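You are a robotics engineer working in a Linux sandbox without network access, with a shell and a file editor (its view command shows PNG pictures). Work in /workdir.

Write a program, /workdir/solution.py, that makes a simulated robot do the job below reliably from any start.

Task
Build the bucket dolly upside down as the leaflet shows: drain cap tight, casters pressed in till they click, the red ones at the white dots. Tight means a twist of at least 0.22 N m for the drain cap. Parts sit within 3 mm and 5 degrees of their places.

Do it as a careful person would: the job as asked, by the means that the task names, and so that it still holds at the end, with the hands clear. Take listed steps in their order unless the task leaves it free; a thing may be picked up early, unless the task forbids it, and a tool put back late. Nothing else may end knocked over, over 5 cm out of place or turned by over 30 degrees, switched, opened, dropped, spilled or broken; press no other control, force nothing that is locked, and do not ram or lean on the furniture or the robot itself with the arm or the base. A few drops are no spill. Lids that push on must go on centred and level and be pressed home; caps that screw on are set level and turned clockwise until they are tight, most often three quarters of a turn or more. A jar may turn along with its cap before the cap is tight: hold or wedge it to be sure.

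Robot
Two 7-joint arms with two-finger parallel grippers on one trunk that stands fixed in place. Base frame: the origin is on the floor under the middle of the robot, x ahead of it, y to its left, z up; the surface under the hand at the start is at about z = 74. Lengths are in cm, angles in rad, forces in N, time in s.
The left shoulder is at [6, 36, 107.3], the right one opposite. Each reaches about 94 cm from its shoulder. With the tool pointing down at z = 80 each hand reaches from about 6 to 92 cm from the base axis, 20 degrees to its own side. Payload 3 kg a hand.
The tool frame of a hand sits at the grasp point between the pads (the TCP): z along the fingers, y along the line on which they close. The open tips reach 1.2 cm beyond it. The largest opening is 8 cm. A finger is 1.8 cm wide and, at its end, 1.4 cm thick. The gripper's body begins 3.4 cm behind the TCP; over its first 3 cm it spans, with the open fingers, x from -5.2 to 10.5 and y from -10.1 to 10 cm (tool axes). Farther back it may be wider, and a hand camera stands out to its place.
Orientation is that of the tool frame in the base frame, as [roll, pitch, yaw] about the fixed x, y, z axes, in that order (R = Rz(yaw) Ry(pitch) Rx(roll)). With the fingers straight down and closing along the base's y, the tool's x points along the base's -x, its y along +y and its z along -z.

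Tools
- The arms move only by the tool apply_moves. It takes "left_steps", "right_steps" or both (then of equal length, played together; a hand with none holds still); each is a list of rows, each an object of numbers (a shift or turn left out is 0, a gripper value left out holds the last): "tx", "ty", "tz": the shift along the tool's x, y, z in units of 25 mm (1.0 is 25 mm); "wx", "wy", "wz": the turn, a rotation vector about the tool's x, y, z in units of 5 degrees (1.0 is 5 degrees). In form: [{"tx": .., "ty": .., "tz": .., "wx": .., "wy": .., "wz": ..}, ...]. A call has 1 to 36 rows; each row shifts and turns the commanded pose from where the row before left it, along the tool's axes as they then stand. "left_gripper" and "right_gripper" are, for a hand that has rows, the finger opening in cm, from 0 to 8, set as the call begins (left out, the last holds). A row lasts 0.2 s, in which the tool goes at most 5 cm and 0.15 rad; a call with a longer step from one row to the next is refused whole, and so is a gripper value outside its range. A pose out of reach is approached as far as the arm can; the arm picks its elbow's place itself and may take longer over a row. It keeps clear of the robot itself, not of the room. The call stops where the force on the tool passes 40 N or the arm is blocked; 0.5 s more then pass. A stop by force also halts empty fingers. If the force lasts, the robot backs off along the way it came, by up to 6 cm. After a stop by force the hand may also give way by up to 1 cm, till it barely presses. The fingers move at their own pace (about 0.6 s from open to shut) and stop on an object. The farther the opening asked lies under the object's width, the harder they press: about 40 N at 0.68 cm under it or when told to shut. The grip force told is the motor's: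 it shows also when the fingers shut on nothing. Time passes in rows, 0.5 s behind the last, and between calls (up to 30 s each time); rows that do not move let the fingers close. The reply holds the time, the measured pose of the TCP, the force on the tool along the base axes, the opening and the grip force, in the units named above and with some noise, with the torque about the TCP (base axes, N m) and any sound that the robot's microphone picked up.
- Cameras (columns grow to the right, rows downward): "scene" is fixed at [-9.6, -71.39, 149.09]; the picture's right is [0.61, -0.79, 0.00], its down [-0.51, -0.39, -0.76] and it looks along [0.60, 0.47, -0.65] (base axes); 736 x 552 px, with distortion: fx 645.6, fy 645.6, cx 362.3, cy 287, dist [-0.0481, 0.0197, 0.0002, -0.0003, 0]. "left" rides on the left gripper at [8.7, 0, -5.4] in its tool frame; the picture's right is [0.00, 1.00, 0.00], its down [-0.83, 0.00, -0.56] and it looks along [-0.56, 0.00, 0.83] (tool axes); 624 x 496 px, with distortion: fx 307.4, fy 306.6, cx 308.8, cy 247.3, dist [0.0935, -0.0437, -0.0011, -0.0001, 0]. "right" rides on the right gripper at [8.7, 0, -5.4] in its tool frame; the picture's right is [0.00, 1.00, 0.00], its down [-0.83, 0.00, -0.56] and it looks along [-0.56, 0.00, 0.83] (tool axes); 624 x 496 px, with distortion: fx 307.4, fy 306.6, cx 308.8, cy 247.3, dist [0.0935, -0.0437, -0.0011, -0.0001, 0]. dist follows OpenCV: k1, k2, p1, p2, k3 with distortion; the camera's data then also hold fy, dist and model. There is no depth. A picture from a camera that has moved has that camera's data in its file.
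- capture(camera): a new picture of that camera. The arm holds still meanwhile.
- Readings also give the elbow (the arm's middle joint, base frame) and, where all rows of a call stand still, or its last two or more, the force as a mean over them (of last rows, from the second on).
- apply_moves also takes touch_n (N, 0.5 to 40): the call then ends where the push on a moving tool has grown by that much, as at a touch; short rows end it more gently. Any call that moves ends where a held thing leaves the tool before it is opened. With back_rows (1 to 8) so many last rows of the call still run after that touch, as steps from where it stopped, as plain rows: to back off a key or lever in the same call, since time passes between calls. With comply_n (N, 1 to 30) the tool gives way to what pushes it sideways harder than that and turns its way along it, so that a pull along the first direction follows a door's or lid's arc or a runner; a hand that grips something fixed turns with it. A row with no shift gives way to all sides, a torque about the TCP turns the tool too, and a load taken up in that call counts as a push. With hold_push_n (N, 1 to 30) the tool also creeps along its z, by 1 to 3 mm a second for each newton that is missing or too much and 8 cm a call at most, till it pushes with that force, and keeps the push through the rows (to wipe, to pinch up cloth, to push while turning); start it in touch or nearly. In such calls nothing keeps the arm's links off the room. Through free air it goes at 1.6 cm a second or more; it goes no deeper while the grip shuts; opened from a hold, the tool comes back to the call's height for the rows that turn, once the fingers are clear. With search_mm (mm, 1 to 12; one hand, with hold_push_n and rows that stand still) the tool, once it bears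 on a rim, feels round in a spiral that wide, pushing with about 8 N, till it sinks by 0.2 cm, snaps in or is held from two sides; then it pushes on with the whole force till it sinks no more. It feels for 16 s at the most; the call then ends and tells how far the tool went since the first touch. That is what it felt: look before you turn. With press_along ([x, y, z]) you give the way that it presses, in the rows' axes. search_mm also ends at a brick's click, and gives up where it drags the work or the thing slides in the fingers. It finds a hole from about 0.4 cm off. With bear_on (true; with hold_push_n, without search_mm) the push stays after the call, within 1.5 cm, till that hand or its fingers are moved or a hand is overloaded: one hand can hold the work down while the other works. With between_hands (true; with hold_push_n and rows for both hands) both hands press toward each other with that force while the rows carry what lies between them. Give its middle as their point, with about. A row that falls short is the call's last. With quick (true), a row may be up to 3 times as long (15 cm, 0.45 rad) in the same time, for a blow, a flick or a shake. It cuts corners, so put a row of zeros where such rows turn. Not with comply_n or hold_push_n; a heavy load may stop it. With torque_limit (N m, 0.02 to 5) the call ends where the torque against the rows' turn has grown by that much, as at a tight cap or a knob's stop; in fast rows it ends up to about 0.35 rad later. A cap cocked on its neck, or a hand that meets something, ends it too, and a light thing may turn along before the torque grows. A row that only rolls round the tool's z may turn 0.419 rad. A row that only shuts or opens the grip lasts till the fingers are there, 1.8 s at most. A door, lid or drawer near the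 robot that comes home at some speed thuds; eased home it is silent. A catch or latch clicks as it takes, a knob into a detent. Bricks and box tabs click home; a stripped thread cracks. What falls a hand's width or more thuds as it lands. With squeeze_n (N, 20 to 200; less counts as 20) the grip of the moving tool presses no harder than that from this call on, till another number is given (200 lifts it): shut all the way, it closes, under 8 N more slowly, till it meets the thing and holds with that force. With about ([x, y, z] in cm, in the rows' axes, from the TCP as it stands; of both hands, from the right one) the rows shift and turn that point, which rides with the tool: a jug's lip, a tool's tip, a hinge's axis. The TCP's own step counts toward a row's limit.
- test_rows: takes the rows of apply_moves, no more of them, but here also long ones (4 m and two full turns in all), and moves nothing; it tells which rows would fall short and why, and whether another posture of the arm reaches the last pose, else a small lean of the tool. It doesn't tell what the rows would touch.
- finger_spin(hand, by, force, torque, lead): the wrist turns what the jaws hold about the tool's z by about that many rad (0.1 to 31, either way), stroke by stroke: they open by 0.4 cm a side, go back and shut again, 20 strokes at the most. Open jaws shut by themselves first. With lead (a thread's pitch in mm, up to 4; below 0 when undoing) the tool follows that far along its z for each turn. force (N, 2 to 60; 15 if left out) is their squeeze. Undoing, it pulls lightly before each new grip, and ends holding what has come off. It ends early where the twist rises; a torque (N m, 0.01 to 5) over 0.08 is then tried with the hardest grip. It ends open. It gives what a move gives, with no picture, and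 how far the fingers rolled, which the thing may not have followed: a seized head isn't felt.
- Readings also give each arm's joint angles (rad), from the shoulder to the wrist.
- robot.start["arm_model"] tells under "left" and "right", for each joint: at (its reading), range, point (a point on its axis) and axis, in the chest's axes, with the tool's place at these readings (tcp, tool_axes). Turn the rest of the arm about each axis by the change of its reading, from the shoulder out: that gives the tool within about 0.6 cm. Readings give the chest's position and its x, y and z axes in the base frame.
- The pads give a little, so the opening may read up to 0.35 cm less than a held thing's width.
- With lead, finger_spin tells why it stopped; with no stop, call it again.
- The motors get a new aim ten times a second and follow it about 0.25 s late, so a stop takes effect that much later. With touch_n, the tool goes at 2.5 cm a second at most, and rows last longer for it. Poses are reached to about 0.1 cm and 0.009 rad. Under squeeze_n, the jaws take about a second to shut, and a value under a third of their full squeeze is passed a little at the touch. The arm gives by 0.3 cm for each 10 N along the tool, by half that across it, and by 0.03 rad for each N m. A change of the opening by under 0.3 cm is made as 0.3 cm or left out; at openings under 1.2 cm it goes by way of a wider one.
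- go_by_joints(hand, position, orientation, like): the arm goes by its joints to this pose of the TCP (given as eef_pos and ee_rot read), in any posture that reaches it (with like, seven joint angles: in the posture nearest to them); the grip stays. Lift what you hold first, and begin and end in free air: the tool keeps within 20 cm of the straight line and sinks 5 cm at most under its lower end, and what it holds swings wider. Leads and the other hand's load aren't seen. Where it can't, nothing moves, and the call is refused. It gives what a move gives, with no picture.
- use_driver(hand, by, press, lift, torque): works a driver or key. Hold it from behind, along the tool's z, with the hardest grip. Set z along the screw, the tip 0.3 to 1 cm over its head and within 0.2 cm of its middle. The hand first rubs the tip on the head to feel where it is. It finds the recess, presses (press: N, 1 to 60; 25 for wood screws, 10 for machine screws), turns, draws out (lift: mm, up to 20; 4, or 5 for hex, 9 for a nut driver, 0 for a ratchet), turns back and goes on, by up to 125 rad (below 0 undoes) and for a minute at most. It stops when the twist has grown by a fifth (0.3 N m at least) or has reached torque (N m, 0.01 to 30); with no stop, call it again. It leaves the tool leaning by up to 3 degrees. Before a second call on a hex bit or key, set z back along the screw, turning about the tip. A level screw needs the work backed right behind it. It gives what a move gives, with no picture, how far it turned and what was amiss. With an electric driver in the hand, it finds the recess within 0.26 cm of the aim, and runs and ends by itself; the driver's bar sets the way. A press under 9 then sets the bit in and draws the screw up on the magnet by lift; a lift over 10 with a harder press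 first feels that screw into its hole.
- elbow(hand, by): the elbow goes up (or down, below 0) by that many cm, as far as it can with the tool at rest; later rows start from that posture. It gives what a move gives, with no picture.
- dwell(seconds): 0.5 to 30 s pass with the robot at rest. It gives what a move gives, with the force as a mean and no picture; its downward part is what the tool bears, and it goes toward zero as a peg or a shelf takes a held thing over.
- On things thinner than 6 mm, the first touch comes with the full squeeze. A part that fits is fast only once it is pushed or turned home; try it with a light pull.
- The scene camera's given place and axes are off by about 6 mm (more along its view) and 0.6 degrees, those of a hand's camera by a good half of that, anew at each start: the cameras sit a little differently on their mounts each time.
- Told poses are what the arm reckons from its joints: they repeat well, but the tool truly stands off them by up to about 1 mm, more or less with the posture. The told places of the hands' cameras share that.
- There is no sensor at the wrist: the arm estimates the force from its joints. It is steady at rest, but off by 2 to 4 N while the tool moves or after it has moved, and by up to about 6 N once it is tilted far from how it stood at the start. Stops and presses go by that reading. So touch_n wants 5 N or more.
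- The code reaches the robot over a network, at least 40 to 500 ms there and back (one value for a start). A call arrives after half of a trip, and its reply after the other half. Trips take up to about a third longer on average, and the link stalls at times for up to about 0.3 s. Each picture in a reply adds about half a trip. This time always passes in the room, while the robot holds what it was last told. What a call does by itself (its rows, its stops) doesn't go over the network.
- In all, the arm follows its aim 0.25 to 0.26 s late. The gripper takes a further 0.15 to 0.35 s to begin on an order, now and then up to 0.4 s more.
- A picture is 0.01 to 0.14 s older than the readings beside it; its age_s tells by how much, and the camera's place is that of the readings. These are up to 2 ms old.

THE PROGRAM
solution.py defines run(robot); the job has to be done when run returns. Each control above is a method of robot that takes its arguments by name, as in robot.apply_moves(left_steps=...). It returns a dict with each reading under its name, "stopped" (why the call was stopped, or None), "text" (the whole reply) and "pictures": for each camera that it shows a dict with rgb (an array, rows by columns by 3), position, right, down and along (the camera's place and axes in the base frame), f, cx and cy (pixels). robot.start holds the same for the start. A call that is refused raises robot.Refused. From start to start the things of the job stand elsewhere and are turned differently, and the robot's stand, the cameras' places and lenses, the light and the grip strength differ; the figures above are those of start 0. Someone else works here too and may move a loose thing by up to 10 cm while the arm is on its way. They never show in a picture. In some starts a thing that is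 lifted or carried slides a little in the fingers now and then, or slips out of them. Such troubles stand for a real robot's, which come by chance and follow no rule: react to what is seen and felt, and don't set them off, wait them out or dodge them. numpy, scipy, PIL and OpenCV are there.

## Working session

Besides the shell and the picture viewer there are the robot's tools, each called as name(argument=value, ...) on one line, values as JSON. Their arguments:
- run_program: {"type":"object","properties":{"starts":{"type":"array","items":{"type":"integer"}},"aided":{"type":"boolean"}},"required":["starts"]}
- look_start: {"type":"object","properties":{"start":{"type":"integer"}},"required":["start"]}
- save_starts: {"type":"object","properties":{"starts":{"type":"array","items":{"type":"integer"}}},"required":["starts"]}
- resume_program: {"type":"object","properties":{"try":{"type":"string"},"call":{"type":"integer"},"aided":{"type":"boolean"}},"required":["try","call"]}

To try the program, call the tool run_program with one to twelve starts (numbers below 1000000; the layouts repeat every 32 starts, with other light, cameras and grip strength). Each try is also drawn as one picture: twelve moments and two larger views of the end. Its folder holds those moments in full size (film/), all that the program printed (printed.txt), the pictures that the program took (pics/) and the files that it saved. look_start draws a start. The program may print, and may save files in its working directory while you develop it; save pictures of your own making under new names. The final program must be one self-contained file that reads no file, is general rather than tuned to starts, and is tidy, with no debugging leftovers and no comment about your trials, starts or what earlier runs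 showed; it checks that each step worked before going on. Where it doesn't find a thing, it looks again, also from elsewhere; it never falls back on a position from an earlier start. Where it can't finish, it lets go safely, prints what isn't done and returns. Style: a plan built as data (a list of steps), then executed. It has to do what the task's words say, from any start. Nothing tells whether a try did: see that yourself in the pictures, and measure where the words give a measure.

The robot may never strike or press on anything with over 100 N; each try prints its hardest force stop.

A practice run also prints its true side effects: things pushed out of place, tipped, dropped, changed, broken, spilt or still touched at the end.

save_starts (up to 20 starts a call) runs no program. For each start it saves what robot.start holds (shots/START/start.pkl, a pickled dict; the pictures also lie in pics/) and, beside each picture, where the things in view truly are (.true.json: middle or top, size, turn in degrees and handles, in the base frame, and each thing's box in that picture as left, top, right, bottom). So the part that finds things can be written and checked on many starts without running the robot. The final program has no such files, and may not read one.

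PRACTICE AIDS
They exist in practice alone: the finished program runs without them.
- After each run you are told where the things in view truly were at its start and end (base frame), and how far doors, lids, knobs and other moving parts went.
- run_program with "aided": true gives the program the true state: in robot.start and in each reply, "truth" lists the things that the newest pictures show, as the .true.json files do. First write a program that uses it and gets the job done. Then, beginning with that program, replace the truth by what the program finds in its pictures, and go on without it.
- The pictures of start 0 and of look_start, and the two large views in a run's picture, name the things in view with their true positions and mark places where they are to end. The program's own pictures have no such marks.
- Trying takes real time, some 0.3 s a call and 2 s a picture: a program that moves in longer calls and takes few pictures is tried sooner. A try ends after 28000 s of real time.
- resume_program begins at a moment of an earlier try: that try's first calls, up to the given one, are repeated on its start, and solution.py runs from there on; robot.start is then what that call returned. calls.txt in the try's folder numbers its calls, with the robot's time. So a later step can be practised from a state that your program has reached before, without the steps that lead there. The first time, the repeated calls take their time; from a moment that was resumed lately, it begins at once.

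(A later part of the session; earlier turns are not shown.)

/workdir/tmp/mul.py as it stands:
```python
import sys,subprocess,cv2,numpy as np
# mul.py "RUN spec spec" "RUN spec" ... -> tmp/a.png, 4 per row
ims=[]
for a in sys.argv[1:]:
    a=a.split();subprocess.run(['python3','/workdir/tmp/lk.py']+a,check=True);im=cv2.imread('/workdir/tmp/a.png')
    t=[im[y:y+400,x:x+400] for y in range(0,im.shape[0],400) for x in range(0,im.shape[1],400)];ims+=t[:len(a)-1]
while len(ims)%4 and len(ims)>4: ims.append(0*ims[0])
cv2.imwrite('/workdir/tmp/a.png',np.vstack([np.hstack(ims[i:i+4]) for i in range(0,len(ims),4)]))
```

View /workdir/runs/032_start10/film.png

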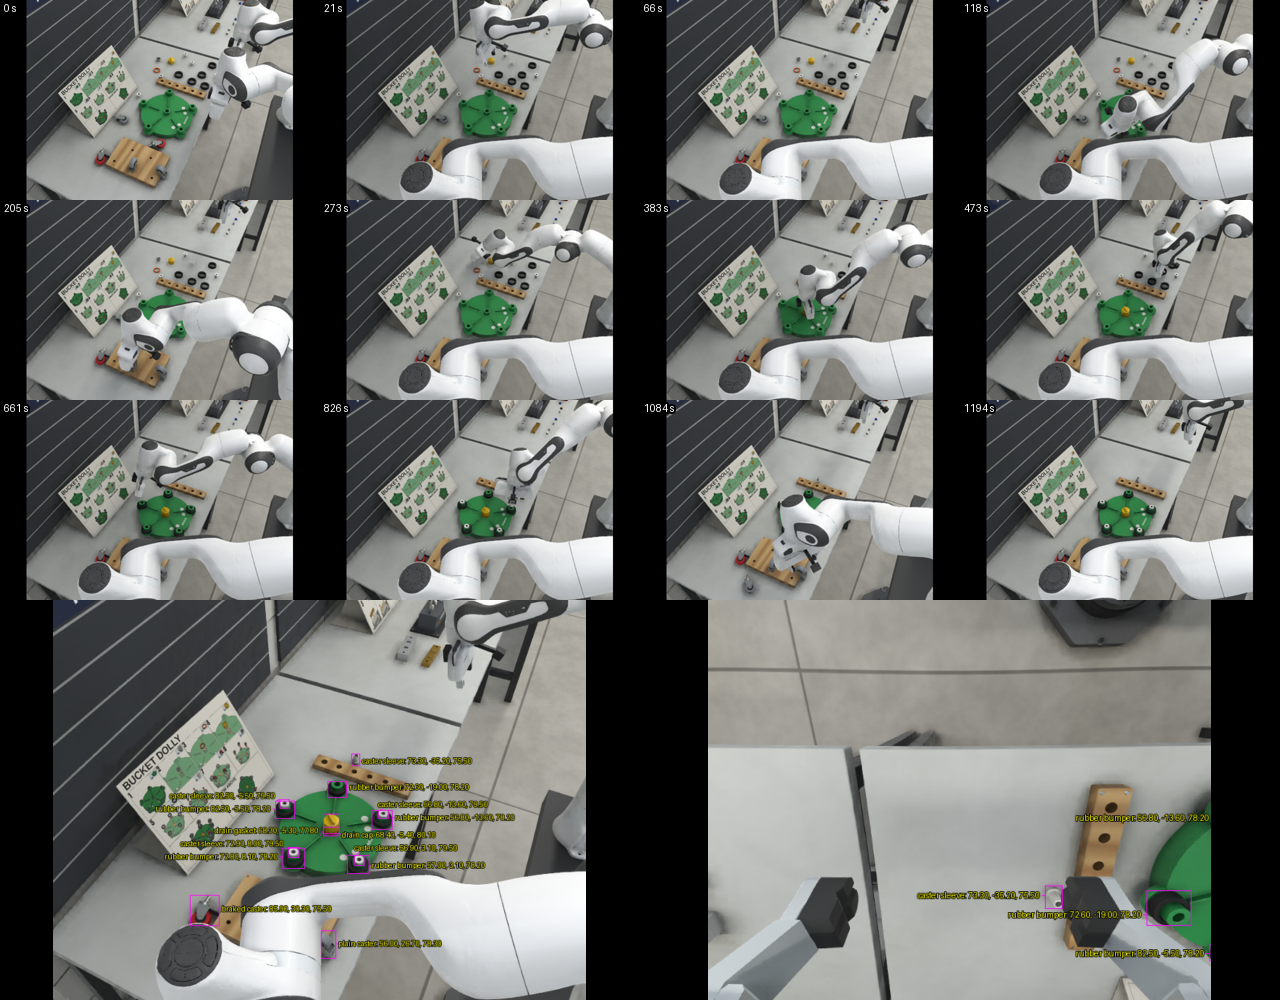

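```bash
cd /workdir; export OMP_NUM_THREADS=1; cat tmp/cs.py; cat src/b_models.py; python3 tmp/mul.py "032_start10 438:73,-35,75.5:4 440:73,-35,75.5:4 444:69,-35,75.5:4 446:69,-35,75.5:4 459:73,-35,75.5:4 461:73,-35,75.5:4 463:73,-35,75.5:4"
```

```text
import sys; sys.path.insert(0,'/workdir/tmp')
from lk import *
np.set_printoptions(precision=2,suppress=True,linewidth=200)
class Rb:
    start={f'{h}_{k}':v for h,s in (('left',1),('right',-1)) for k,v in (('eef_pos',[56,60*s,110]),('ee_rot',[np.pi,0,np.pi]),('gripper_width',8),('joint angles',[0]*7))}
def CS(run,n=None):
    f=sorted(glob.glob(f'/workdir/runs/{run}/state*.pkl'))[-1] if n is None else f'/workdir/runs/{run}/state{n:04d}.pkl'
    st=pickle.load(open(f,'rb'));c=Cell(Rb())
    c.things=[Thing(KINDS[k],T,r,b,h) for k,T,r,b,h in st['things']];c.base=c.things[0]
    for t in c.things: t.berth=None if t.berth is None else Berth(t.berth,c.base)
    c.note_span();c.step=[s for s in PLAN if s.task==st['task']][0];c.seat=Berth(c.step.seat,c.base)
    return c
lean=lambda T:int(np.degrees(np.arccos(-T[2,2].clip(-1,1))))
def mv(m): return f"{m.thing.kind.name} at {m.thing.middle.round(1)} {m.arm.side} cost {m.cost:.1f} w{m.width:.2f}/{m.wide:.2f} lean {lean(m.thing.T @ m.grasp)},{lean(m.berth.T @ m.goal)} -> {m.berth.host.kind.name if m.berth.host else 'table'} {m.berth.T[:3,3].round(1)}"
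def top(c,marks=(),size=700):
    R=Relief(c.things,74.);h=R.grown[150:500,200:900,0]
    im=cv2.applyColorMap(((h-74).clip(0,14)/14*255).astype(np.uint8)[::-1,::-1].copy(),cv2.COLORMAP_TURBO)
    return im
if __name__=='__main__':
    ims=[]
    for r in sys.argv[1:]:
        c=CS(r);print(r,c.step.task,c.seat.T[:3,3],c.span)
        for t in c.loose:
            if t.kind is c.step.kind:
                P=Planner(c,t);print('  ',t.middle,t.T[:3,2],'take',P.take.min(1),'n',np.isfinite(P.take).sum(1),'covered',P.is_covered(),'seat',P.seat_options(c.seat)[0].min(1),'rests',len(P.rests(0)))
        ims.append(lab(top(c),r))
    cv2.imwrite('/workdir/tmp/a.png',grid(ims,2))


# ------------------------------------------------------------------ the gripper (in the tool's frame)

CAMERA = np.array([8.7, 0, -5.4])
CAMERA_LEAN = 0.596  # between the tool's z and the camera's view
PAD = 0.3  # the pads' middle lies this far beyond the TCP
DOWN = np.diag([-1.0, 1.0, -1.0])


def finger_model(opening, margin=0.0):
    g, m = opening / 2, margin
    solids = []
    for side in (1, -1):
        frame = pose(R=np.stack([side * Y, Z, side * X], 1))
        tip = [(g - m, -0.6 - m), (g + 1.45 + m, -0.6 - m), (g + 1.4 + m, 1.15 + m), (g - m, 1.15 + m)]
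        link = [(g + 1.7 - m, -2.3), (g + 2.65 + m, -2.3), (g + 1.5 + m, -0.6), (g + 0.8 - m, -0.6)]
        solids += [Prism(tip, -0.9 - m, 0.9 + m, frame), Prism(link, -1.0 - m, 1.0 + m, frame),
                   block((g + 1.0 - m, g + 2.65 + m), (-3.6, -2.3), (-1.05 - m, 1.05 + m), frame=frame)]
    return Model(solids, 0.25)


class Pads:
    """Those edges of the wide open fingers' pads that stand out in every picture."""

    LINES = np.array([[(0.87, 4.93, -0.45), (0.87, 4.93, 0.85)], [(0.87, 4.15, 0.96), (0.87, 4.8, 0.96)],
                      [(-0.87, 4.15, -0.55), (-0.87, 4.7, -0.55)], [(-0.7, 4.79, -0.55), (0.7, 4.79, -0.55)]])

    def outline(self, eye):
        starts, ends = np.moveaxis(np.concatenate([self.LINES, self.LINES * (1, -1, 1)]), 1, 0)
        points = np.linspace(starts, ends, 6).reshape(-1, 3)
        return points, np.tile(unit(ends - starts), (6, 1)), np.ones(len(points))


PADS = Pads()
HAND = Model([
    block((-2.4, 2.4), (-10.2, 10.2), (-11, -3.4)),
    block((-3.2, 3.2), (-4, 4), (-11, -6)),
    block((-5.3, -2.4), (-1.7, 1.7), (-8.2, -4.3)),
    block((2.4, 7.5), (-0.6, 0.6), (-10, -6.5)),
    block((7.3, 11.5), (-1.5, 1.5), (-8.4, -4.4)),
    Tube(8.9, -16, -11.2),
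    Tube(6.0, -27, -16),
], 0.7)

# ------------------------------------------------------------------ the things (z up, origin under their middle)

PLATE, SOCKET_TOP, SPIGOT_TOP = 3.45, 6.2, 5.55
SOCKETS = 14.2 * around(5)
BRAKED = (2, 3)  # the sockets with the white dots
DOTS = np.array([turn(Z * k * 2 * np.pi / 5) @ [9.78, side * 1.8, PLATE] for k in BRAKED for side in (-1, 1)])
CASTER_HOLES = [(x, y, 0.4) for x, y in ((-10, 5.5), (0, 5.5), (10, 5.5), (-5, -3.5), (5, -3.5))]
SLEEVE_HOLES = [(x, 0, 0.3) for x in np.arange(-12.5, 13, 5)]
STEM, WHEEL = 2.4, np.array([1.49, 0, 6.39])


def base_model():
    solids = [Tube(14.05, 0, PLATE, stuff="green", rims=(0, 1, 0)),
              Tube(1.52, PLATE, SPIGOT_TOP, 0.99, rims=(0, 1, 0.5))]
    for k, socket in enumerate(SOCKETS):
        solids += [Tube(1.695, PLATE, SOCKET_TOP, 0.835, pose(socket), rims=(0, 1, 1)),
                   Tube(2.93, PLATE - 1, PLATE - 0.01, 0, pose(socket), rims=(0, 1, 0)),
                   block((4.45, 11), (-0.19, 0.19), (PLATE, PLATE + 0.76), frame=pose(R=turn(Z * k * 2 * np.pi / 5)),
                         rims=(0, 0.3, 0))]
    return Model(solids + [Tube(1.0, 0, 0.02, 0, pose(dot), rims=(0, 2, 0)) for dot in DOTS])


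def flanged_model(flange, body, bore, under, height, stuff):
    return Model([Tube(flange, under, height, bore, stuff=stuff, rims=(0.6, 1, 1)),
                  Tube(body, 0, under, bore, rims=(0.3, 0, 1))], 0.15)


def caster_model(tyre, braked, head_on=False):
    """Seen head on, the edges of the tread do not show, and the inner ones of the fork do."""
    tread, wall, inner, disc = ((0, 0, 3), 1, 1, (1, 0, 0)) if head_on else ((1, 1, 1), 0.5, 0.3, (1, 1, 1))
    side = pose(R=np.stack([X, Z, -Y], 1))
    axle = pose(WHEEL) @ side
    cheek = [(-1.21, 3.11), (2.17, 3.11), (2.28, 6.7), (1.49, 7.21), (0.63, 6.7), (-1.21, 3.38)]
    solids = [Tube(0.37, 0, 0.15, rims=(1, 0, 0)), Tube(0.5, 0.15, STEM, rims=(0, 0, 1)), Tube(1.46, STEM, 3.11, rims=disc),
              block((-1.21, 2.17), (-1.38, 1.38), (3.11, 3.38), rims=(0.7, 1 if head_on else 0.2, 0)),
              Tube(2.5, -0.59, 0.59, 0, axle, tyre, tread), Tube(2.19, -0.98, 0.98, 0, axle, tyre, (wall, wall, 0)),
              Tube(1.37, -1.01, 1.01, 0, axle, "black", (2, 2, 0)), Tube(0.39, -1.5, 1.5, 0, axle, rims=(0.4, 0.4, 0.4)),
              Prism(cheek, 1.16, 1.38, side, rims=(inner, 1, 0)), Prism(cheek, -1.38, -1.16, side, rims=(1, inner, 0))]
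    if braked:
        solids.append(block((2.17, 4.54), (-0.93, 0.93), (3.18, 3.6), stuff="black"))
    return Model(solids, 0.2)


def rack_model(length, width, height, holes, radius):
    return Model([block((-length / 2, length / 2), (-width / 2, width / 2), (0, height), stuff="wood", rims=(0.5, 1, 0.5))]
                 + [Tube(radius, height, height + 0.02, 0, pose((x, y, 0)), rims=(0, 3, 0)) for x, y, _ in holes], 0.4)


def leaflet_model():
    board = pose(0.3 * Z, turn(-1.03 * Y))
    panels = [((0.8, 9.5), (-20.4, 0)), ((9.5, 18.4), (0, 10.2)), ((18.4, 27.3), (-10.2, 0)), ((9.5, 27.3), (-20.4, 20.4))]
    return Model([block((0, 30.5), (-21.3, 21.3), (-0.5, 0), frame=board, stuff="paper", rims=(0.3, 1, 0))]
                 + [block(up, across, (0, 0.02), frame=board, rims=(0, 0.4, 0)) for up, across in panels], 0.8)


BASE = base_model()
STRAINER = flanged_model(1.305, 0.96, 0.86, 1.52, 2.31, "steel")
SLEEVE = flanged_model(1.245, 0.81, 0.52, 2.28, 2.98, "white")
GASKET = Model([Tube(2.18, 0, 0.79, 1.69, stuff="orange", rims=(0.7, 1, 1))], 0.2)
BUMPER = Model([Tube(2.7, 0, 1.52, 1.79, stuff="black")], 0.25)
CAP = Model([Tube(2.09, 0, 2.68, stuff="yellow", rims=(1, 0.7, 1)),
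             block((-1.76, 1.76), (-0.29, 0.29), (2.68, 3.68), stuff="yellow", rims=(0, 0.7, 0.5))], 0.2)
RED_CASTER = caster_model("red", True)
GREY_CASTER = caster_model("tyre", False)
CASTER_RACK = rack_model(26, 17, 2.8, CASTER_HOLES, 0.52)
SLEEVE_RACK = rack_model(31, 4.8, 2.0, SLEEVE_HOLES, 0.84)
LEAFLET = leaflet_model()
```

```bash
cd /workdir; cat src/d_search.py
```

```text
# ------------------------------------------------------------------ finding things

AREA = ((31, 100), (-76, 66))  # the spans of x and y in which things are sought
SURE, DOUBTFUL = 0.45, 0.25  # ratings of a fit


def sphere(count):
    z = 1 - (2 * np.arange(count) + 1) / count
    a = np.arange(count) * np.pi * (3 - 5 ** 0.5)
    return np.stack([np.sqrt(1 - z * z) * np.cos(a), np.sqrt(1 - z * z) * np.sin(a), z], 1)


def spins(count):
    return turn(np.arange(count)[:, None] * 2 * np.pi / count * Z)


def attitudes(ups, turns):
    """Orientations in which each of these directions of a thing points up, turned about the vertical."""
    return np.concatenate([spins(turns) @ aligning(unit(up), Z) for up in ups])


def lattice(area, step, height=0.0):
    return np.stack(np.meshgrid(np.arange(*area[0], step), np.arange(*area[1], step), [height], indexing="ij"), -1)[:, :, 0]


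class Kind:
    """A sort of thing: its shape, the colour by which it is spotted, and how it may lie."""

    SIGHTS = sphere(160)

    def __init__(self, name, model, stuff, anchor, blob, usual, upset=None, detail=56):
        self.name, self.model, self.stuff, self.detail = name, model, stuff, detail
        self.anchor, self.blob = np.array(anchor, float), blob  # middle and radius of the coloured patch
        self.usual, self.upset = usual, usual if upset is None else upset  # orientations; those after a fall

    @cached_property
    def sketches(self):
        """For each direction of sight, a fixed number of visible edge points and coloured points."""
        model, rows = self.model, []
        patch = np.vstack([apply(s.frame, s.surface(1.5 * model.spacing)) for s in model.solids if s.stuff == self.stuff])
        for sight in self.SIGHTS:
            eye = model.middle + sight * (25 + 2 * model.radius)
            points, tangents, weights = model.outline(eye, 1.3)
            weights = weights * np.linalg.norm(np.cross(tangents, sight), axis=1)
            picks = np.searchsorted(np.cumsum(weights) / weights.sum(), (np.arange(self.detail) + 0.5) / self.detail)
            shown = patch[~model.hides(patch, eye)]
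            shown = shown if len(shown) else patch
            rows.append((points[picks], tangents[picks], shown[np.random.default_rng(0).integers(len(shown), size=16)]))
        return [np.array(column, np.float32) for column in zip(*rows)]

    @cached_property
    def skin(self):
        return self.model.surface(0.14)

    def rises(self, orientations):
        """How high the anchor lies over the floor in these orientations."""
        return (orientations[:, 2] @ (self.anchor - self.model.points).T).max(1)

    def scores(self, R, p, views, stride):
        """Rates many poses at once (rotations, places of the anchor), so many cm apart, by edges and colour."""
        totals = np.zeros((3, len(R)))
        for view in views:
            depth = np.maximum(view.local(p)[:, 2:], 1)
            inside = np.flatnonzero((np.abs(view.pixels(p) - view.centre) < view.centre + view.focal * self.model.radius / depth).all(1))
            for i in range(0, len(inside), 4000):
                some = inside[i:i + 4000]
                pixels = 0.45 * stride * view.focal[0] / np.median(depth[some])
                totals[:, some] += self.evidence(R[some], p[some], view, min((1, 2, 4, 8), key=lambda b: abs(np.log(b / pixels))))
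        return (totals[0] + 0.4 * totals[1]) / (totals[2] + 0.4)

    def evidence(self, R, p, view, blur):
        points, tangents, patches = self.sketches
        origin = p - R @ self.anchor
        sight = ((np.einsum("nij,ni->nj", R, view.eye - origin) - self.model.middle) @ self.SIGHTS.T).argmax(1)
        Rt = (R.transpose(0, 2, 1) @ view.camera[:3, :3]).astype(np.float32)
        shift = view.local(origin).astype(np.float32)[:, None]
        focal, centre = view.focal.astype(np.float32), view.centre.astype(np.float32)
        q, t, c = points[sight] @ Rt + shift, tangents[sight] @ Rt, patches[sight] @ Rt + shift
        flat = q[..., :2] / np.maximum(q[..., 2:], 1)
        du, dv = t[..., 0] - flat[..., 0] * t[..., 2], t[..., 1] - flat[..., 1] * t[..., 2]
        pixels = flat * focal + centre
        grain = sample(view.grain(blur), pixels)
        edges = (grain[..., 0] * (dv * dv - du * du) - 2 * grain[..., 1] * du * dv) / (du * du + dv * dv + 1e-6)
        colour = sample(view.stuff(self.stuff), c[..., :2] / np.maximum(c[..., 2:], 1) * focal + centre)
        return edges.mean(1), colour.mean(1), sample(view.clear, pixels[:, ::4], cv2.INTER_NEAREST).mean(1)

    def colour(self, T, views):
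        shares = []
        for view in views:
            sight = np.argmax(self.SIGHTS @ (apply(inverse(T), view.eye) - self.model.middle))
            points = apply(T, self.sketches[2][sight])
            shares += list(sample(view.stuff(self.stuff), view.pixels(points[view.shows(points)])))
        return float(np.mean(shares)) if shares else 0.0


@dataclass(eq=False)
class Thing:
    kind: Kind
    T: np.ndarray
    rating: float = 1.0
    berth: object = None  # its place in the base, once it is set in
    home: bool = False  # mounted for good
    tamped: int = 0  # how often it was pressed down where it hangs

    @property
    def middle(self):
        return apply(self.T, self.kind.model.middle)

    @property
    def solid(self):
        return self.kind.model, self.T

    @property
    def points(self):
        return apply(self.T, self.kind.model.points)

    def distance(self, points):
        return self.kind.model.distance(apply(inverse(self.T), points))

    def clashes(self, other):
        """Whether the two cannot both be where they are taken to be."""
        apart = self.middle - other.middle
        if np.linalg.norm(apart) > self.kind.model.radius + other.kind.model.radius:
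            return False
        if other.kind in FLOORS:
            return np.mean(other.distance(self.points) < 0.1) > 0.7
        stacked = other.home and other.kind is not self.kind  # mounted parts share their axis with those that follow
        return np.hypot(apart[0], apart[1]) < 1.6 and not stacked or np.mean(other.distance(self.points) < 0.1) > 0.3


def best_views(views, point, count):
    """The views that show a point largest, with its surroundings in the clear."""
    ring = np.vstack([point, point + 2.0 * around(8)])
    merits = [view.shows(ring).mean() ** 3 * view.scale(point) * unit(view.eye - point)[2] for view in views]
    return [views[i] for i in np.argsort(merits)[::-1][:count] if merits[i] > 0.15 * max(merits)]


def screens(things, point):
    """The solids that may hide something at a point."""
    return [thing.solid for thing in things if np.linalg.norm(thing.middle - point) < thing.kind.model.radius + 9]


def rated(kind, T, views, others=(), blur=0):
    return Thing(kind, T, support(kind.model, T, views, others, blur) * (0.4 + 0.6 * min(1.0, kind.colour(T, views) / 0.5)))


def peaks(scores, apart, count):
    found = np.argwhere((scores == ndimage.maximum_filter(scores, int(apart) | 1)) & (scores > 0.02))
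    return sorted(map(tuple, found), key=lambda ij: -scores[ij])[:count]


def colour_spots(kind, views, heights, known, count, area=AREA):
    """Places where the views agree on a patch of the kind's colour that no known thing explains."""
    step, layers = 0.5, []
    grid = lattice(area, step)
    free = [view.clear & (1 - sum((view.cover(*thing.solid) for thing in known if thing.kind not in FLOORS),
                                  0 * view.clear).clip(0, 1)) for view in views]
    for height in heights:
        votes, seen = np.zeros((2,) + grid.shape[:2], np.float32)
        for view, mask in zip(views, free):
            pixels = view.pixels(grid + height * Z)
            weight = sample(mask, pixels, cv2.INTER_NEAREST) * np.maximum(unit(view.eye - grid - height * Z)[..., 2], 0) ** 2
            votes += weight * sample(view.stuff(kind.stuff), pixels)
            seen += weight
        inner, outer = (cv2.GaussianBlur(votes, (0, 0), k * kind.blob / step)
                        / (cv2.GaussianBlur(seen, (0, 0), k * kind.blob / step) + 0.3) for k in (0.55, 1.5))
        layers.append(inner - 0.9 * outer)
    levels = np.argmax(layers, 0)
    return [grid[ij] + heights[levels[ij]] * Z for ij in peaks(np.max(layers, 0), 1.6 * kind.blob / step, count)]


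def shape_spots(kind, views, orientations, floors, count, area, step):
    """The best scoring poses on a lattice; floors gives the heights under its points."""
    grid = lattice(area, step)
    p = grid.reshape(-1, 3)
    p = p + floors(p)[:, None] * Z
    rises = kind.rises(orientations)
    scores = np.array([kind.scores(np.tile(R, (len(p), 1, 1)), p + rise * Z, views, step).reshape(grid.shape[:2])
                       for R, rise in zip(orientations, rises)])
    best, p = scores.argmax(0), p.reshape(grid.shape)
    return [pose(p[ij] + rises[best[ij]] * Z - orientations[best[ij]] @ kind.anchor, orientations[best[ij]])
            for ij in peaks(scores.max(0), 5, count)]


def climb(kind, R, p, views, stride, spread, keeps, others=(), axes=np.eye(3)):
    """Narrows many rough poses down to the best fitting one."""
    rng = np.random.default_rng(0)
    lever = 1.8 / kind.model.radius * np.ones(3)
    scores = kind.scores(R, p, views, stride)
    for keep in keeps:
        best = np.argsort(-scores)[:keep]
        stride = max(0.6 * stride, 0.06)
        noise = rng.normal(size=(len(best), 40, 6)) * (np.arange(40) > 0)[:, None]
        noise = (noise * np.minimum(0.7 * stride * np.r_[1, 1, 1, lever], 0.4 * np.array(spread))).reshape(-1, 6)
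        R = turn(noise[:, 3:] @ axes.T) @ np.repeat(R[best], 40, 0)
        p = np.repeat(p[best], 40, 0) + noise[:, :3] @ axes.T
        scores = kind.scores(R, p, views, stride).reshape(-1, 40)
        best = scores.argmax(1) + 40 * np.arange(len(scores))
        R, p, scores = R[best], p[best], scores.ravel()[best]
    tried = []
    for i in np.argsort(-scores):
        if len(tried) < 3 and all(np.linalg.norm(R[i] - R[j]) + 0.5 * np.linalg.norm(p[i] - p[j]) > 0.25 for j in tried):
            tried.append(i)
    fitted = [fit(kind.model, pose(p[i] - R[i] @ kind.anchor, R[i]), views, spread, (4, 3, 2, 1.5), others, axes) for i in tried]
    return max((rated(kind, T, views, others) for T in fitted), key=lambda thing: thing.rating)


def search(kind, spot, views, floors, orientations, others=()):
    """The best fitting pose of a kind with its anchor near a spot, resting on one of the floors."""
    span = 0.6 * kind.blob + 0.3
    steps = np.linspace(-span, span, int(np.clip(np.sqrt(20000 / len(orientations)), 5, 15)))
    offsets = np.stack(np.meshgrid(steps, steps, floors), -1).reshape(-1, 3) + spot * (1, 1, 0)
    p = (offsets[None] + kind.rises(orientations)[:, None, None] * Z).reshape(-1, 3)
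    spread = FREE if np.ptp(orientations[:, 2, 2]) > 0.01 else LEVEL
    keeps = (160, 80, 30, 12) if len(orientations) > 100 else (26, 13, 5, 3)
    return climb(kind, np.repeat(orientations, len(offsets), 0), p, views, steps[1] - steps[0], spread, keeps, others)


def refine(kind, T, views, spread, others=(), axes=np.eye(3)):
    """The best fitting pose within about the spread of a given one."""
    steps = np.random.default_rng(0).normal(size=(1200, 6)) * spread
    stride = max(0.15, 0.4 * max(spread[:3]))
    far = climb(kind, turn(steps[:, 3:] @ axes.T) @ T[:3, :3], apply(T, kind.anchor) + steps[:, :3] @ axes.T, views,
                stride, spread, (24, 12, 6, 4), others, axes)
    near = rated(kind, fit(kind.model, T, views, spread, (6, 4, 3, 2, 1.5), others, axes), views, others)
    return far if far.rating > near.rating + 0.02 else near


def floor_heights(points, known, table):
    """The height of the rack, the base or else the table under each point."""
    heights = np.full(len(points), table)
    for thing in known:
        if thing.kind in FLOORS:
            top = apply(thing.T, thing.kind.anchor)[2]
            heights[thing.distance(points * (1, 1, 0) + (top - 0.5) * Z) < 0] = top
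    return heights


def holes(kind, known):
    """The poses in which the racks and the base take a thing of this kind."""
    return [rack.T @ pose(hole) for rack in known for hole in HOLES.get((rack.kind, kind), ())]


def rested(thing, views, known, table):
    """A fitted thing, set down in the hole or on the floor that it is nearly on, and level where it nearly is."""
    kind, T = thing.kind, thing.T
    others = screens([other for other in known if other is not thing], thing.middle)
    for hole in holes(kind, known):
        if T[2, 2] > 0.95 and np.linalg.norm((hole - T)[:3, 3]) < 1.3:
            found = rated(kind, fit(kind.model, stood(T, hole[:3, 3]), views, STANDING, (6, 4, 3, 2, 1.5), others), views, others)
            if found.rating > thing.rating - 0.12:
                return found
    if kind in RINGS and T[2, 2] < -0.1:
        T = T @ pose(2 * kind.model.middle[2] * Z, turn(np.pi * X))
    up = T[:3, 1 if kind in CASTERS else 2]
    level = abs(up[2]) > 0.98
    if level:
        T = stepped(T, np.r_[0, 0, 0, turn_vector(aligning(up, np.sign(up[2]) * Z))], apply(T, kind.model.middle))
    points = apply(T, kind.model.points)
    gap = min(points[:, 2].min() - floor_heights(points[::9], known, table), key=abs)
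    if abs(gap) > 0.8:
        return thing
    ray = sum(unit(view.eye - thing.middle) for view in views)
    T = fit(kind.model, shifted(T, -gap * ray / ray[2]), views, SEATED if level else (1, 1, 0.05, 0.05, 0.05, 0.3), (4, 3, 2, 1.5), others)
    found = rated(kind, T, views, others)
    return found if level and abs(gap) < 0.4 or found.rating > thing.rating - (0.06 if gap > -0.3 else 0.15) else thing


def fits_at(kind, spot, views, known, table, orientations):
    """The ways in which a thing may lie with its anchor near a spot; a caster looks much like its mirror image."""
    others = screens(known, spot)
    floors = np.unique(floor_heights(spot + np.vstack([0 * Z, 2.5 * around(6)]), known, table))
    found = [search(kind, spot, views, floors, orientations, others)]
    if kind in CASTERS and found[0].rating > DOUBTFUL:
        found.append(refine(kind, found[0].T @ MIRRORED, views, NEARBY, others))
    return [rested(thing, views, known, table) for thing in found]


def fit_in_hole(kind, hole, views, known):
    R = spins(1 if kind in ROUND else 60)
    return climb(kind, R, hole[:3, 3] + R @ kind.anchor, views, 0.35, STANDING, (8, 4, 3), screens(known, hole[:3, 3] + kind.anchor * Z))


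def candidates(kind, views, known, table, wanted, upset, area):
    """Fits of a kind, wherever there is a sign of one."""
    orientations = kind.upset if upset else kind.usual
    for hole in holes(kind, known):
        chosen = best_views(views, apply(hole, kind.anchor * Z), 3)
        if chosen:
            yield fit_in_hole(kind, hole, chosen, known)
    if kind.blob < 2:
        spots = [apply(T, kind.anchor) for T in shape_spots(
            kind, views, orientations, lambda p: floor_heights(p, known, table), 3 * wanted + 12, area, 0.5 if upset else 0.35)]
    else:
        heights = table + np.array((1.5, 4, 6.5) if kind.anchor[2] > 5 else (kind.anchor[2], kind.anchor[2] + 3))
        spots = colour_spots(kind, views, heights, known, 2 * wanted + (12 if kind is K_GREY else 3), area)
    for spot in spots:
        chosen = best_views(views, spot, 3)
        if chosen:
            yield from fits_at(kind, spot, chosen, known, table, orientations)


def find_all(kind, views, known, table, wanted, upset=False, area=AREA):
    """Up to so many things of a kind that are not among the known ones, the surest first."""
    kept = []
    for thing in sorted(candidates(kind, views, known, table, wanted, upset, area), key=lambda t: -t.rating):
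        if thing.rating > DOUBTFUL and not any(thing.clashes(other) for other in known + kept):
            kept.append(thing)
    return kept[:wanted]


STANDING = (0.15, 0.15, 0.02, 1e-4, 1e-4, 0.3)  # the spread of a thing in a hole
NEARBY = (0.4, 0.4, 0.4, 0.12, 0.12, 0.2)
MIRRORED = pose(WHEEL, turn(np.pi * unit(0.28 * X + Z))) @ pose(-WHEEL)  # keeps a caster's wheel and fork about in place
UPRIGHT = np.eye(3)[None]
TOPPLED = np.concatenate([attitudes([Z, -Z], 1), attitudes([X + 0.12 * Z], 24)])
CASTER_UPS = unit([Y, -Y, X - 0.13 * Z, -X - 0.18 * Z, -X + 0.62 * Z])
TUMBLED = np.concatenate([attitudes([Z, *CASTER_UPS], 36), attitudes(sphere(60), 18)])
TIPPED = np.concatenate([UPRIGHT, attitudes([X + 4 * Z, X + 1.8 * Z, X + Z, X], 16)])

K_BASE = Kind("base", BASE, "green", PLATE * Z, 12, spins(180)[:36])
K_CASTER_RACK = Kind("caster rack", CASTER_RACK, "wood", 2.8 * Z, 9, spins(72)[:36])
K_SLEEVE_RACK = Kind("sleeve rack", SLEEVE_RACK, "wood", 2.0 * Z, 8, spins(72)[:36])
K_LEAFLET = Kind("leaflet", LEAFLET, "paper", LEAFLET.middle, 14, turn(np.linspace(-0.45, 0.45, 23)[:, None] * Z), detail=120)
K_STRAINER = Kind("strainer", STRAINER, "steel", 2.0 * Z, 1.2, UPRIGHT, TOPPLED)
K_GASKET = Kind("gasket", GASKET, "orange", 0.4 * Z, 2.6, UPRIGHT, TIPPED)
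K_CAP = Kind("drain cap", CAP, "yellow", 2.2 * Z, 2.2, spins(36)[:18], attitudes([Z, -Z, X, Y, X + Y, X - Y, X - Z], 24))
K_BUMPER = Kind("bumper", BUMPER, "black", 0.9 * Z, 3.2, UPRIGHT, TIPPED)
K_SLEEVE = Kind("sleeve", SLEEVE, "white", 2.7 * Z, 1.2, UPRIGHT, TOPPLED)
K_RED = Kind("red caster", RED_CASTER, "red", WHEEL, 2.3, TUMBLED[TUMBLED[:, 2, 2] > -0.6], TUMBLED)
K_GREY = Kind("grey caster", GREY_CASTER, "tyre", WHEEL, 2.3, K_RED.usual, TUMBLED)

FLOORS = (K_BASE, K_CASTER_RACK, K_SLEEVE_RACK)
CASTERS, RINGS = (K_RED, K_GREY), (K_GASKET, K_BUMPER)
HEAD_ON = {kind: Kind(kind.name, caster_model(kind.stuff, kind is K_RED, True), kind.stuff, WHEEL, 2.3, UPRIGHT, detail=90) for kind in CASTERS}
ROUND = RINGS + (K_STRAINER, K_SLEEVE)
HOLES = {(K_CASTER_RACK, K_RED): CASTER_HOLES, (K_CASTER_RACK, K_GREY): CASTER_HOLES, (K_SLEEVE_RACK, K_SLEEVE): SLEEVE_HOLES,
         (K_BASE, K_STRAINER): [3.95 * Z], (K_BASE, K_CAP): [4.85 * Z], (K_BASE, K_SLEEVE): SOCKETS + 3.95 * Z,
         (K_BASE, K_RED): SOCKETS + 4.7 * Z, (K_BASE, K_GREY): SOCKETS + 4.7 * Z}
```

View /workdir/tmp/a.png

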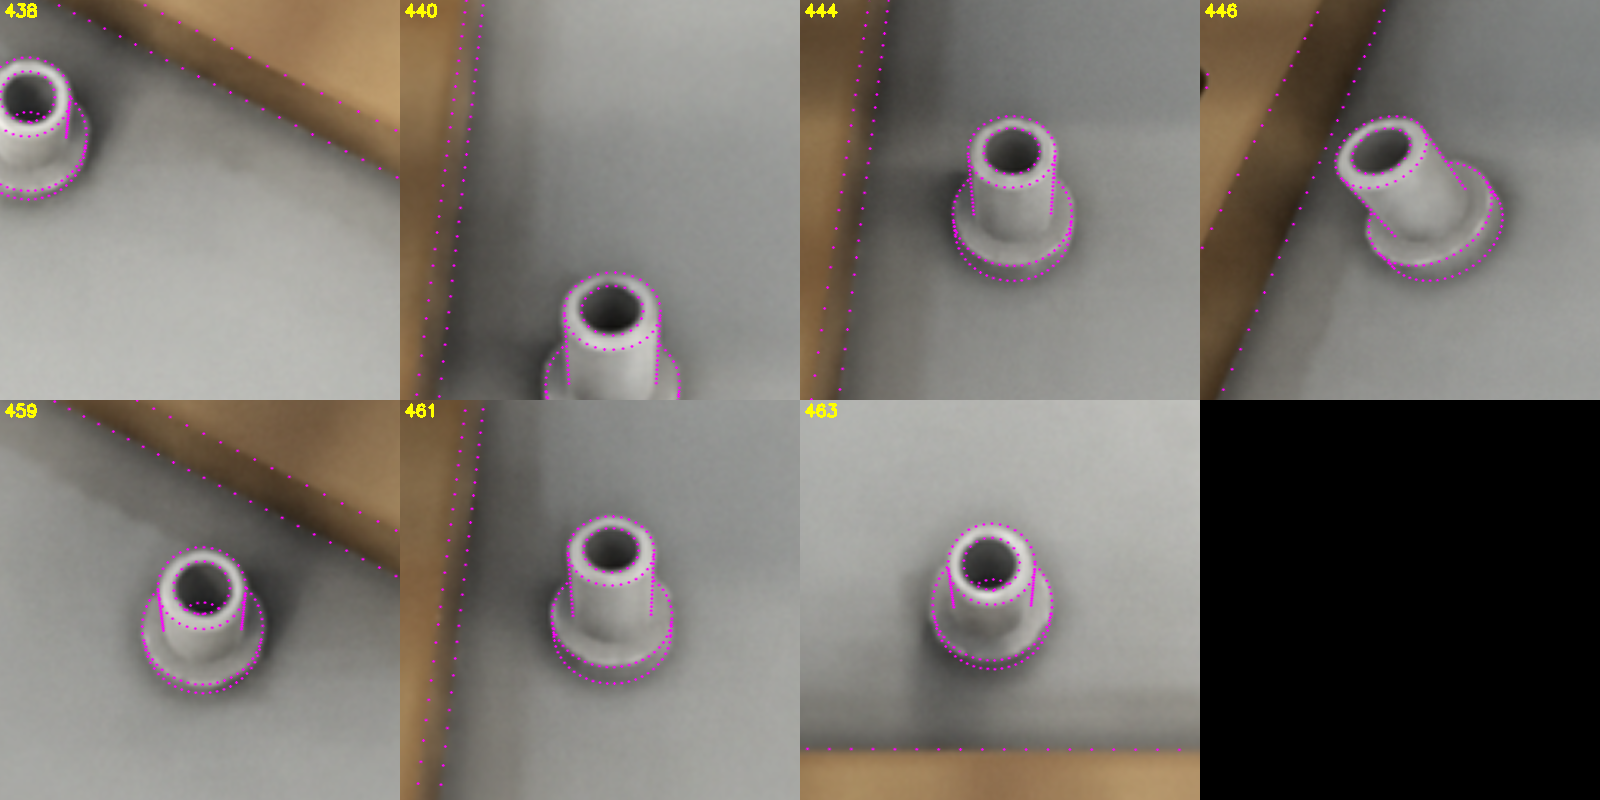

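```bash
cd /workdir; cat src/c_vision.py | sed -n 1,225p; cat tmp/mul.py; cat tmp/lk.py
```

```text
# ------------------------------------------------------------------ pictures

# For each material the ramps (0, 1, 1, 0) of its log brightness, red over green and green over blue,
# all against the table's.
ANY, GREY = (-9, -8, 8, 9), (-0.14, -0.07, 0.07, 0.14)
STUFFS = {
    "green": (ANY, (-9, -8, -0.4, -0.2), ANY),
    "wood": (ANY, (0.1, 0.18, 0.36, 0.46), (0.12, 0.24, 0.6, 0.8)),
    "red": (ANY, (0.4, 0.7, 8, 9), (-0.6, -0.4, 0.15, 0.3)),
    "orange": (ANY, (0.33, 0.48, 8, 9), (0.12, 0.3, 8, 9)),
    "yellow": (ANY, (-0.05, 0.05, 0.35, 0.5), (0.6, 0.85, 8, 9)),
    "black": ((-9, -8, -0.95, -0.5), (-0.3, -0.1, 0.15, 0.5), (-0.3, -0.15, 0.1, 0.25)),
    "white": ((-0.25, 0.2, 8, 9), GREY, GREY),
    "steel": ((-2, -1.2, -0.3, 0.1), GREY, GREY),
    "tyre": ((-1.2, -0.8, -0.1, 0.15), (-0.14, -0.07, 0.04, 0.12), (-0.2, -0.12, -0.04, -0.005)),
    "paper": ((-0.4, -0.1, 8, 9), (-0.01, 0.015, 0.07, 0.12), (-0.01, 0.02, 0.1, 0.16)),
}


class View:
    """A hand camera's picture, undistorted, with its edge maps and the fingers masked."""

    def __init__(self, picture, hand, tool, opening, correction, table, neutral=None):
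        self.hand, self.tool = hand, tool
        self.told = pose(picture["position"], Rotation.from_matrix(
            np.stack([picture["right"], picture["down"], picture["along"]], 1)).as_matrix())
        self.focal = np.array([picture["f"], picture.get("fy", picture["f"])], float)
        self.centre = np.array([picture["cx"], picture["cy"]], float)
        self.correct(correction)
        K = np.array([[self.focal[0], 0, self.centre[0]], [0, self.focal[1], self.centre[1]], [0, 0, 1]])
        height, width = picture["rgb"].shape[:2]
        maps = cv2.initUndistortRectifyMap(K, np.array(picture.get("dist", np.zeros(5)), float), None, K,
                                           (width, height), cv2.CV_32FC1)
        rgb = cv2.remap(np.asarray(picture["rgb"], np.float32), *maps, cv2.INTER_CUBIC, borderMode=cv2.BORDER_REPLICATE)
        self.clear = ((maps[0] > 3) & (maps[0] < width - 4) & (maps[1] > 3) & (maps[1] < height - 4)).astype(np.uint8)
        self.clear[:3] = self.clear[-3:] = self.clear[:, :3] = self.clear[:, -3:] = 0
        self.clear &= 1 - self.cover(finger_model(opening), tool, 5)
        smooth = cv2.GaussianBlur(rgb.clip(0, 255), (0, 0), 0.7)
        self.du, self.dv = (packed(cv2.Scharr(smooth, -1, *d, scale=1 / 32)) for d in ((1, 0), (0, 1)))
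        self.noise = max(0.7, float(np.median(np.linalg.norm(unpacked(self.du[::3, ::3]), axis=2))))
        r, g, b = np.moveaxis(np.log(smooth + 4), 2, 0)
        tones = np.stack([(r + g + b) / 3, r - g, g - b], -1)
        self.neutral = self.table_tone(tones, table, neutral)
        self.tones = (tones - self.neutral).astype(np.float16)
        self.grains, self.stuffs = {}, {}

    def table_tone(self, image, table, otherwise):
        """The bare table's tone, against which colours are told."""
        spots = np.stack(np.meshgrid(np.arange(42, 84.0), np.arange(-55, 45.0), [table]), -1).reshape(-1, 3)
        tones = sample(image, self.pixels(spots[self.shows(spots)]))
        tones = tones[(tones[:, 0] > 4.2) & (np.abs(tones[:, 1:]).max(1) < 0.16)]
        if otherwise is not None and len(tones) < 500:
            return otherwise
        return np.median(tones if len(tones) else image.reshape(-1, 3), 0)

    def stuff(self, name):
        """How much each pixel looks like a material, from 0 to 1."""
        if name not in self.stuffs:
            tones = self.tones.astype(np.float32)
            tones = cv2.GaussianBlur(tones, (0, 0), 1.2) if name in ("tyre", "paper") else tones
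            self.stuffs[name] = packed(self.clear * np.prod(
                [np.interp(tones[..., i], ramp, (0, 1, 1, 0)) for i, ramp in enumerate(STUFFS[name])], 0))
        return self.stuffs[name]

    def correct(self, correction):
        self.camera = self.told @ correction
        self.eye = self.camera[:3, 3]

    def local(self, points):
        return (np.asarray(points, float) - self.eye) @ self.camera[:3, :3]

    def pixels(self, points):
        p = self.local(points)
        return p[..., :2] / np.maximum(p[..., 2:], 0.5) * self.focal + self.centre

    def scale(self, point):
        """Pixels per cm at a point."""
        return self.focal[0] / max(self.local(point)[2], 0.5)

    def rays(self, pixels):
        flat = (np.asarray(pixels, float) - self.centre) / self.focal
        return unit(np.concatenate([flat, np.ones(flat.shape[:-1] + (1,))], -1) @ self.camera[:3, :3].T)

    def at_height(self, pixels, height):
        way = self.rays(pixels)
        return self.eye + way * (height - self.eye[2]) / np.minimum(way[..., 2:], -0.05)

    def cover(self, model, T, grow=0):
        """A mask of the pixels that the hulls of a model's solids take."""
        mask = np.zeros_like(self.clear)
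        for solid in model.solids:
            corners = self.pixels(apply(T @ solid.frame, solid.hull())).clip(-5000, 5000)
            cv2.fillConvexPoly(mask, cv2.convexHull(np.round(corners).astype(np.int32)), 1)
        return cv2.dilate(mask, np.ones((2 * grow + 1,) * 2, np.uint8))

    def shows(self, points, mask=None):
        return sample(self.clear if mask is None else mask, self.pixels(points), cv2.INTER_NEAREST) > 0

    def grain(self, blur):
        """The edges' directions as doubled angles, about 1 long on a sharp edge and 0 where there is none."""
        if blur not in self.grains:
            if blur:
                self.grains[blur] = packed(cv2.GaussianBlur(unpacked(self.grain(0)), (0, 0), blur) * np.hypot(1, blur / 1.2))
            else:
                du, dv = (d - 0.8 * cv2.GaussianBlur(d, (0, 0), 3) for d in map(unpacked, (self.du, self.dv)))
                uu, vv, uv = (np.einsum("ijk,ijk->ij", a, b) for a, b in ((du, du), (dv, dv), (du, dv)))
                level = uu + vv + 0.5 * cv2.GaussianBlur(uu + vv, (0, 0), 2.5) + (2.5 * self.noise) ** 2
                self.grains[0] = packed(np.stack([uu - vv, 2 * uv], -1) * (1.3 * self.clear / level)[..., None])
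        return self.grains[blur]


def packed(image):
    """An image in fixed point numbers, which take half the memory."""
    return np.round(image * 200).astype(np.int16)


def unpacked(values):
    return values * np.float32(1 / 200) if values.dtype == np.int16 else values


def sample(image, pixels, how=cv2.INTER_LINEAR):
    """An image's values at pixels of any shape, 0 outside it."""
    flat = np.asarray(pixels, np.float32).reshape(-1, 2)
    padded = np.zeros((-(-(len(flat) + 1) // 256) * 256, 2), np.float32)
    padded[:len(flat)] = flat.clip(-9999, 9999)
    values = cv2.remap(image, padded.reshape(-1, 256, 2), None, how).reshape((len(padded),) + image.shape[2:])
    return unpacked(values[:len(flat)]).reshape(np.shape(pixels)[:-1] + image.shape[2:])


# ------------------------------------------------------------------ fitting models to edges

def seen_edges(model, T, view, others=()):
    """The model's edge points that the view can show: places, pixels, normals in the picture, weights."""
    points, tangents, weights = model.outline(apply(inverse(T), view.eye))
    points, tangents = apply(T, points), tangents @ T[:3, :3].T
    keep = view.shows(points) | (model is PADS)
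    for other, where in others:
        back = inverse(where)
        keep[keep] = ~other.hides(apply(back, points[keep]), apply(back, view.eye))
    points, tangents = points[keep], tangents[keep]
    pixels = view.pixels(points)
    along = view.pixels(points + 0.01 * tangents) - pixels
    stretch = np.linalg.norm(along, axis=1) / 0.01 / view.focal[0] * view.local(points)[:, 2]
    along = unit(along)
    return points, pixels, np.stack([-along[:, 1], along[:, 0]], 1), weights[keep] * np.minimum(stretch, 1)


def edge_offsets(model, T, view, reach, others=()):
    """For each edge point: its place, the pixels to the nearest strong edge, their change per cm, a weight."""
    points, pixels, normals, weights = seen_edges(model, T, view, others)
    steps = np.arange(-reach - 1, reach + 1.01, 0.5)
    line = pixels[:, None] + steps[None, :, None] * normals[:, None]
    du, dv = sample(view.du, line), sample(view.dv, line)
    nu, nv = normals[:, 0, None, None], normals[:, 1, None, None]
    across, lengthwise = np.linalg.norm(du * nu + dv * nv, axis=2), np.linalg.norm(dv * nu - du * nv, axis=2)
    before, here, after = across[:, :-2], across[:, 1:-1], across[:, 2:]
    peaks = (here >= before) & (here > after) & (lengthwise[:, 1:-1] < 0.6 * here) & (here > 1.5 * view.noise)
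    merit = peaks * np.sqrt(here) * np.exp(-0.5 * (steps[1:-1] / (0.6 * reach)) ** 2)
    pick = np.arange(len(points)), merit.argmax(1)
    offsets = steps[1:-1][pick[1]] + 0.25 * (after - before)[pick] / np.maximum((2 * here - before - after)[pick], 1e-6)
    weights = weights * peaks[pick] * here[pick] / (here[pick] + 5 * view.noise)
    p = view.local(points)
    slope = normals * view.focal / p[:, 2:]
    slope = np.c_[slope, -np.sum(slope * p[:, :2], 1) / p[:, 2]] @ view.camera[:3, :3].T
    return points, np.where(weights > 0, offsets, 0), slope, weights


def robust(offsets, reach):
    return 1 / (1 + (offsets / max(0.6, 0.35 * reach)) ** 2) ** 2


def solve_edges(rows, offsets, weights, reach, stiffness, drift):
    """Robust least squares for a step; stiffness pulls the total (drift + step) back to zero."""
    step = np.zeros(rows.shape[1])
    for _ in range(4):
        w = 0.25 * weights * robust(offsets - rows @ step, reach)
        step = np.linalg.solve((rows.T * w) @ rows + np.diag(stiffness + 1e-3), (rows.T * w) @ offsets - stiffness * drift)
    return step


def stepped(T, step, pivot):
    R = turn(step[3:])
    return pose(pivot + R @ (T[:3, 3] - pivot) + step[:3], R @ T[:3, :3])


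FREE = (3, 3, 3, 0.5, 0.5, 0.5)
LEVEL = (3, 3, 0.5, 1e-4, 1e-4, 0.5)
SEATED = (3, 3, 0.01, 1e-4, 1e-4, 0.5)


def fit(model, T, views, spread=FREE, reaches=(5, 3, 2, 1.5), others=(), axes=np.eye(3)):
    """Moves a pose till the model's edges lie on the pictures' edges.

    The spread is how far it may be off: three shifts along the axes and three turns about them.
    """
    stiffness, drift = 1 / np.array(spread, float) ** 2, np.zeros(6)
    for reach in reaches:
        points, offsets, slopes, weights = (np.concatenate(column) for column in zip(
            *(edge_offsets(model, T, view, reach, others) for view in views)))
        pivot = apply(T, model.middle)
        rows = np.c_[slopes @ axes, np.cross(points - pivot, slopes) @ axes]
        step = solve_edges(rows, offsets, weights, reach, stiffness, drift)
        T, drift = stepped(T, np.r_[axes @ step[:3], axes @ step[3:]], pivot), drift + step
    return T


def support(model, T, views, others=(), blur=0):
    """How well the pictures' edges bear out a pose, from 0 to about 1; edges of one direction alone count little."""
    hit, whole = np.zeros((2, 2, 2))
    for view in views:
        _, pixels, normals, weights = seen_edges(model, T, view, others)
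        merits = np.sum(sample(view.grain(blur), pixels) * doubled(normals), 1)
        normals = unit(np.c_[normals, np.zeros(len(normals))] @ view.camera[:2, :3].T)
        hit += (normals.T * weights * merits) @ normals
        whole += (normals.T * weights) @ normals
    weak, strong = np.sort(np.linalg.eigvals(np.linalg.solve(whole + 5 * np.eye(2), hit)).real)
    return 0.7 * weak + 0.3 * strong


def doubled(normals):
    return np.stack([normals[..., 0] ** 2 - normals[..., 1] ** 2, 2 * normals[..., 0] * normals[..., 1]], -1)


import sys,subprocess,cv2,numpy as np
# mul.py "RUN spec spec" "RUN spec" ... -> tmp/a.png, 4 per row
ims=[]
for a in sys.argv[1:]:
    a=a.split();subprocess.run(['python3','/workdir/tmp/lk.py']+a,check=True);im=cv2.imread('/workdir/tmp/a.png')
    t=[im[y:y+400,x:x+400] for y in range(0,im.shape[0],400) for x in range(0,im.shape[1],400)];ims+=t[:len(a)-1]
while len(ims)%4 and len(ims)>4: ims.append(0*ims[0])
cv2.imwrite('/workdir/tmp/a.png',np.vstack([np.hstack(ims[i:i+4]) for i in range(0,len(ims),4)]))
import sys; sys.path.insert(0,'/workdir')
from dev import *
KINDS={k.name:k for k in FLOORS+(K_LEAFLET,)+tuple(STOCK)}
def rundir(r): return sorted(glob.glob(f'/workdir/runs/{r}*' if '_' not in str(r) else f'/workdir/runs/{r}'))[-1]
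_c={}
def looks(r):
    if r not in _c: _c[r]={l['n']:l for l in pickle.load(open(rundir(r)+'/looks.pkl','rb'))}
    return _c[r]
def LV(r,n,corr=None):
    l=looks(r)[n];F=sorted(glob.glob(rundir(r)+'/pics/*.json'),key=lambda f:int(f.split('/')[-1].split('_')[0]));F=[f for f in F if 'true' not in f];f=F[len(F)-('FINAL' in open(rundir(r)+'/log.txt').read())-len(looks(r))+list(looks(r)).index(n)][:-5]
    p=json.load(open(f+'.json'));p['rgb']=cv2.imread(f+'.png')[:,:,::-1]
    v=View(p,l['hand'],l['tool'],l['opening'],l['correction'] if corr is None else corr,74.,l['neutral']);v.n=n
    v.things=[Thing(KINDS[k],T,home=h) for k,T,h in l['things']];v.truth=l['truth']
    v.load=Thing(KINDS[l['load'][0]],l['tool']@l['load'][1]) if l['load'] else None
    return v
def lab(im,t): cv2.putText(im,str(t),(4,16),0,.55,(0,255,255),2); return im
if __name__=='__main__':
    # lk.py RUN n[:kind|load|x,y,z][:halfcm] ...
    r=sys.argv[1];ims=[]
    for a in sys.argv[2:]:
        a=a.split(':');v=LV(r,int(a[0]));what=a[1] if len(a)>1 else ''
        items=[t.solid for t in v.things+([v.load] if v.load else []) if t.kind is not K_LEAFLET]
        if a[-1]=='n': items=[];a=a[:-1]
        if not what: im=cv2.resize(draw(v,items,s=1),(400,400*496//624));im=np.vstack([im,np.zeros((400-im.shape[0],400,3),np.uint8)])
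        else:
            c=v.load.middle if what=='load' else np.array(eval(what),float) if ',' in what else min([t for t in v.things if t.kind.name.startswith(what)],key=lambda t:np.linalg.norm(t.middle-v.tool[:3,3])).middle
            h=v.scale(c)*(float(a[2]) if len(a)>2 else 4);im=cv2.resize(draw(v,items,c,h,200/h),(400,400))
        ims.append(lab(im,a[0]))
    cv2.imwrite('/workdir/tmp/a.png',grid(ims,min(4,len(ims))))
```

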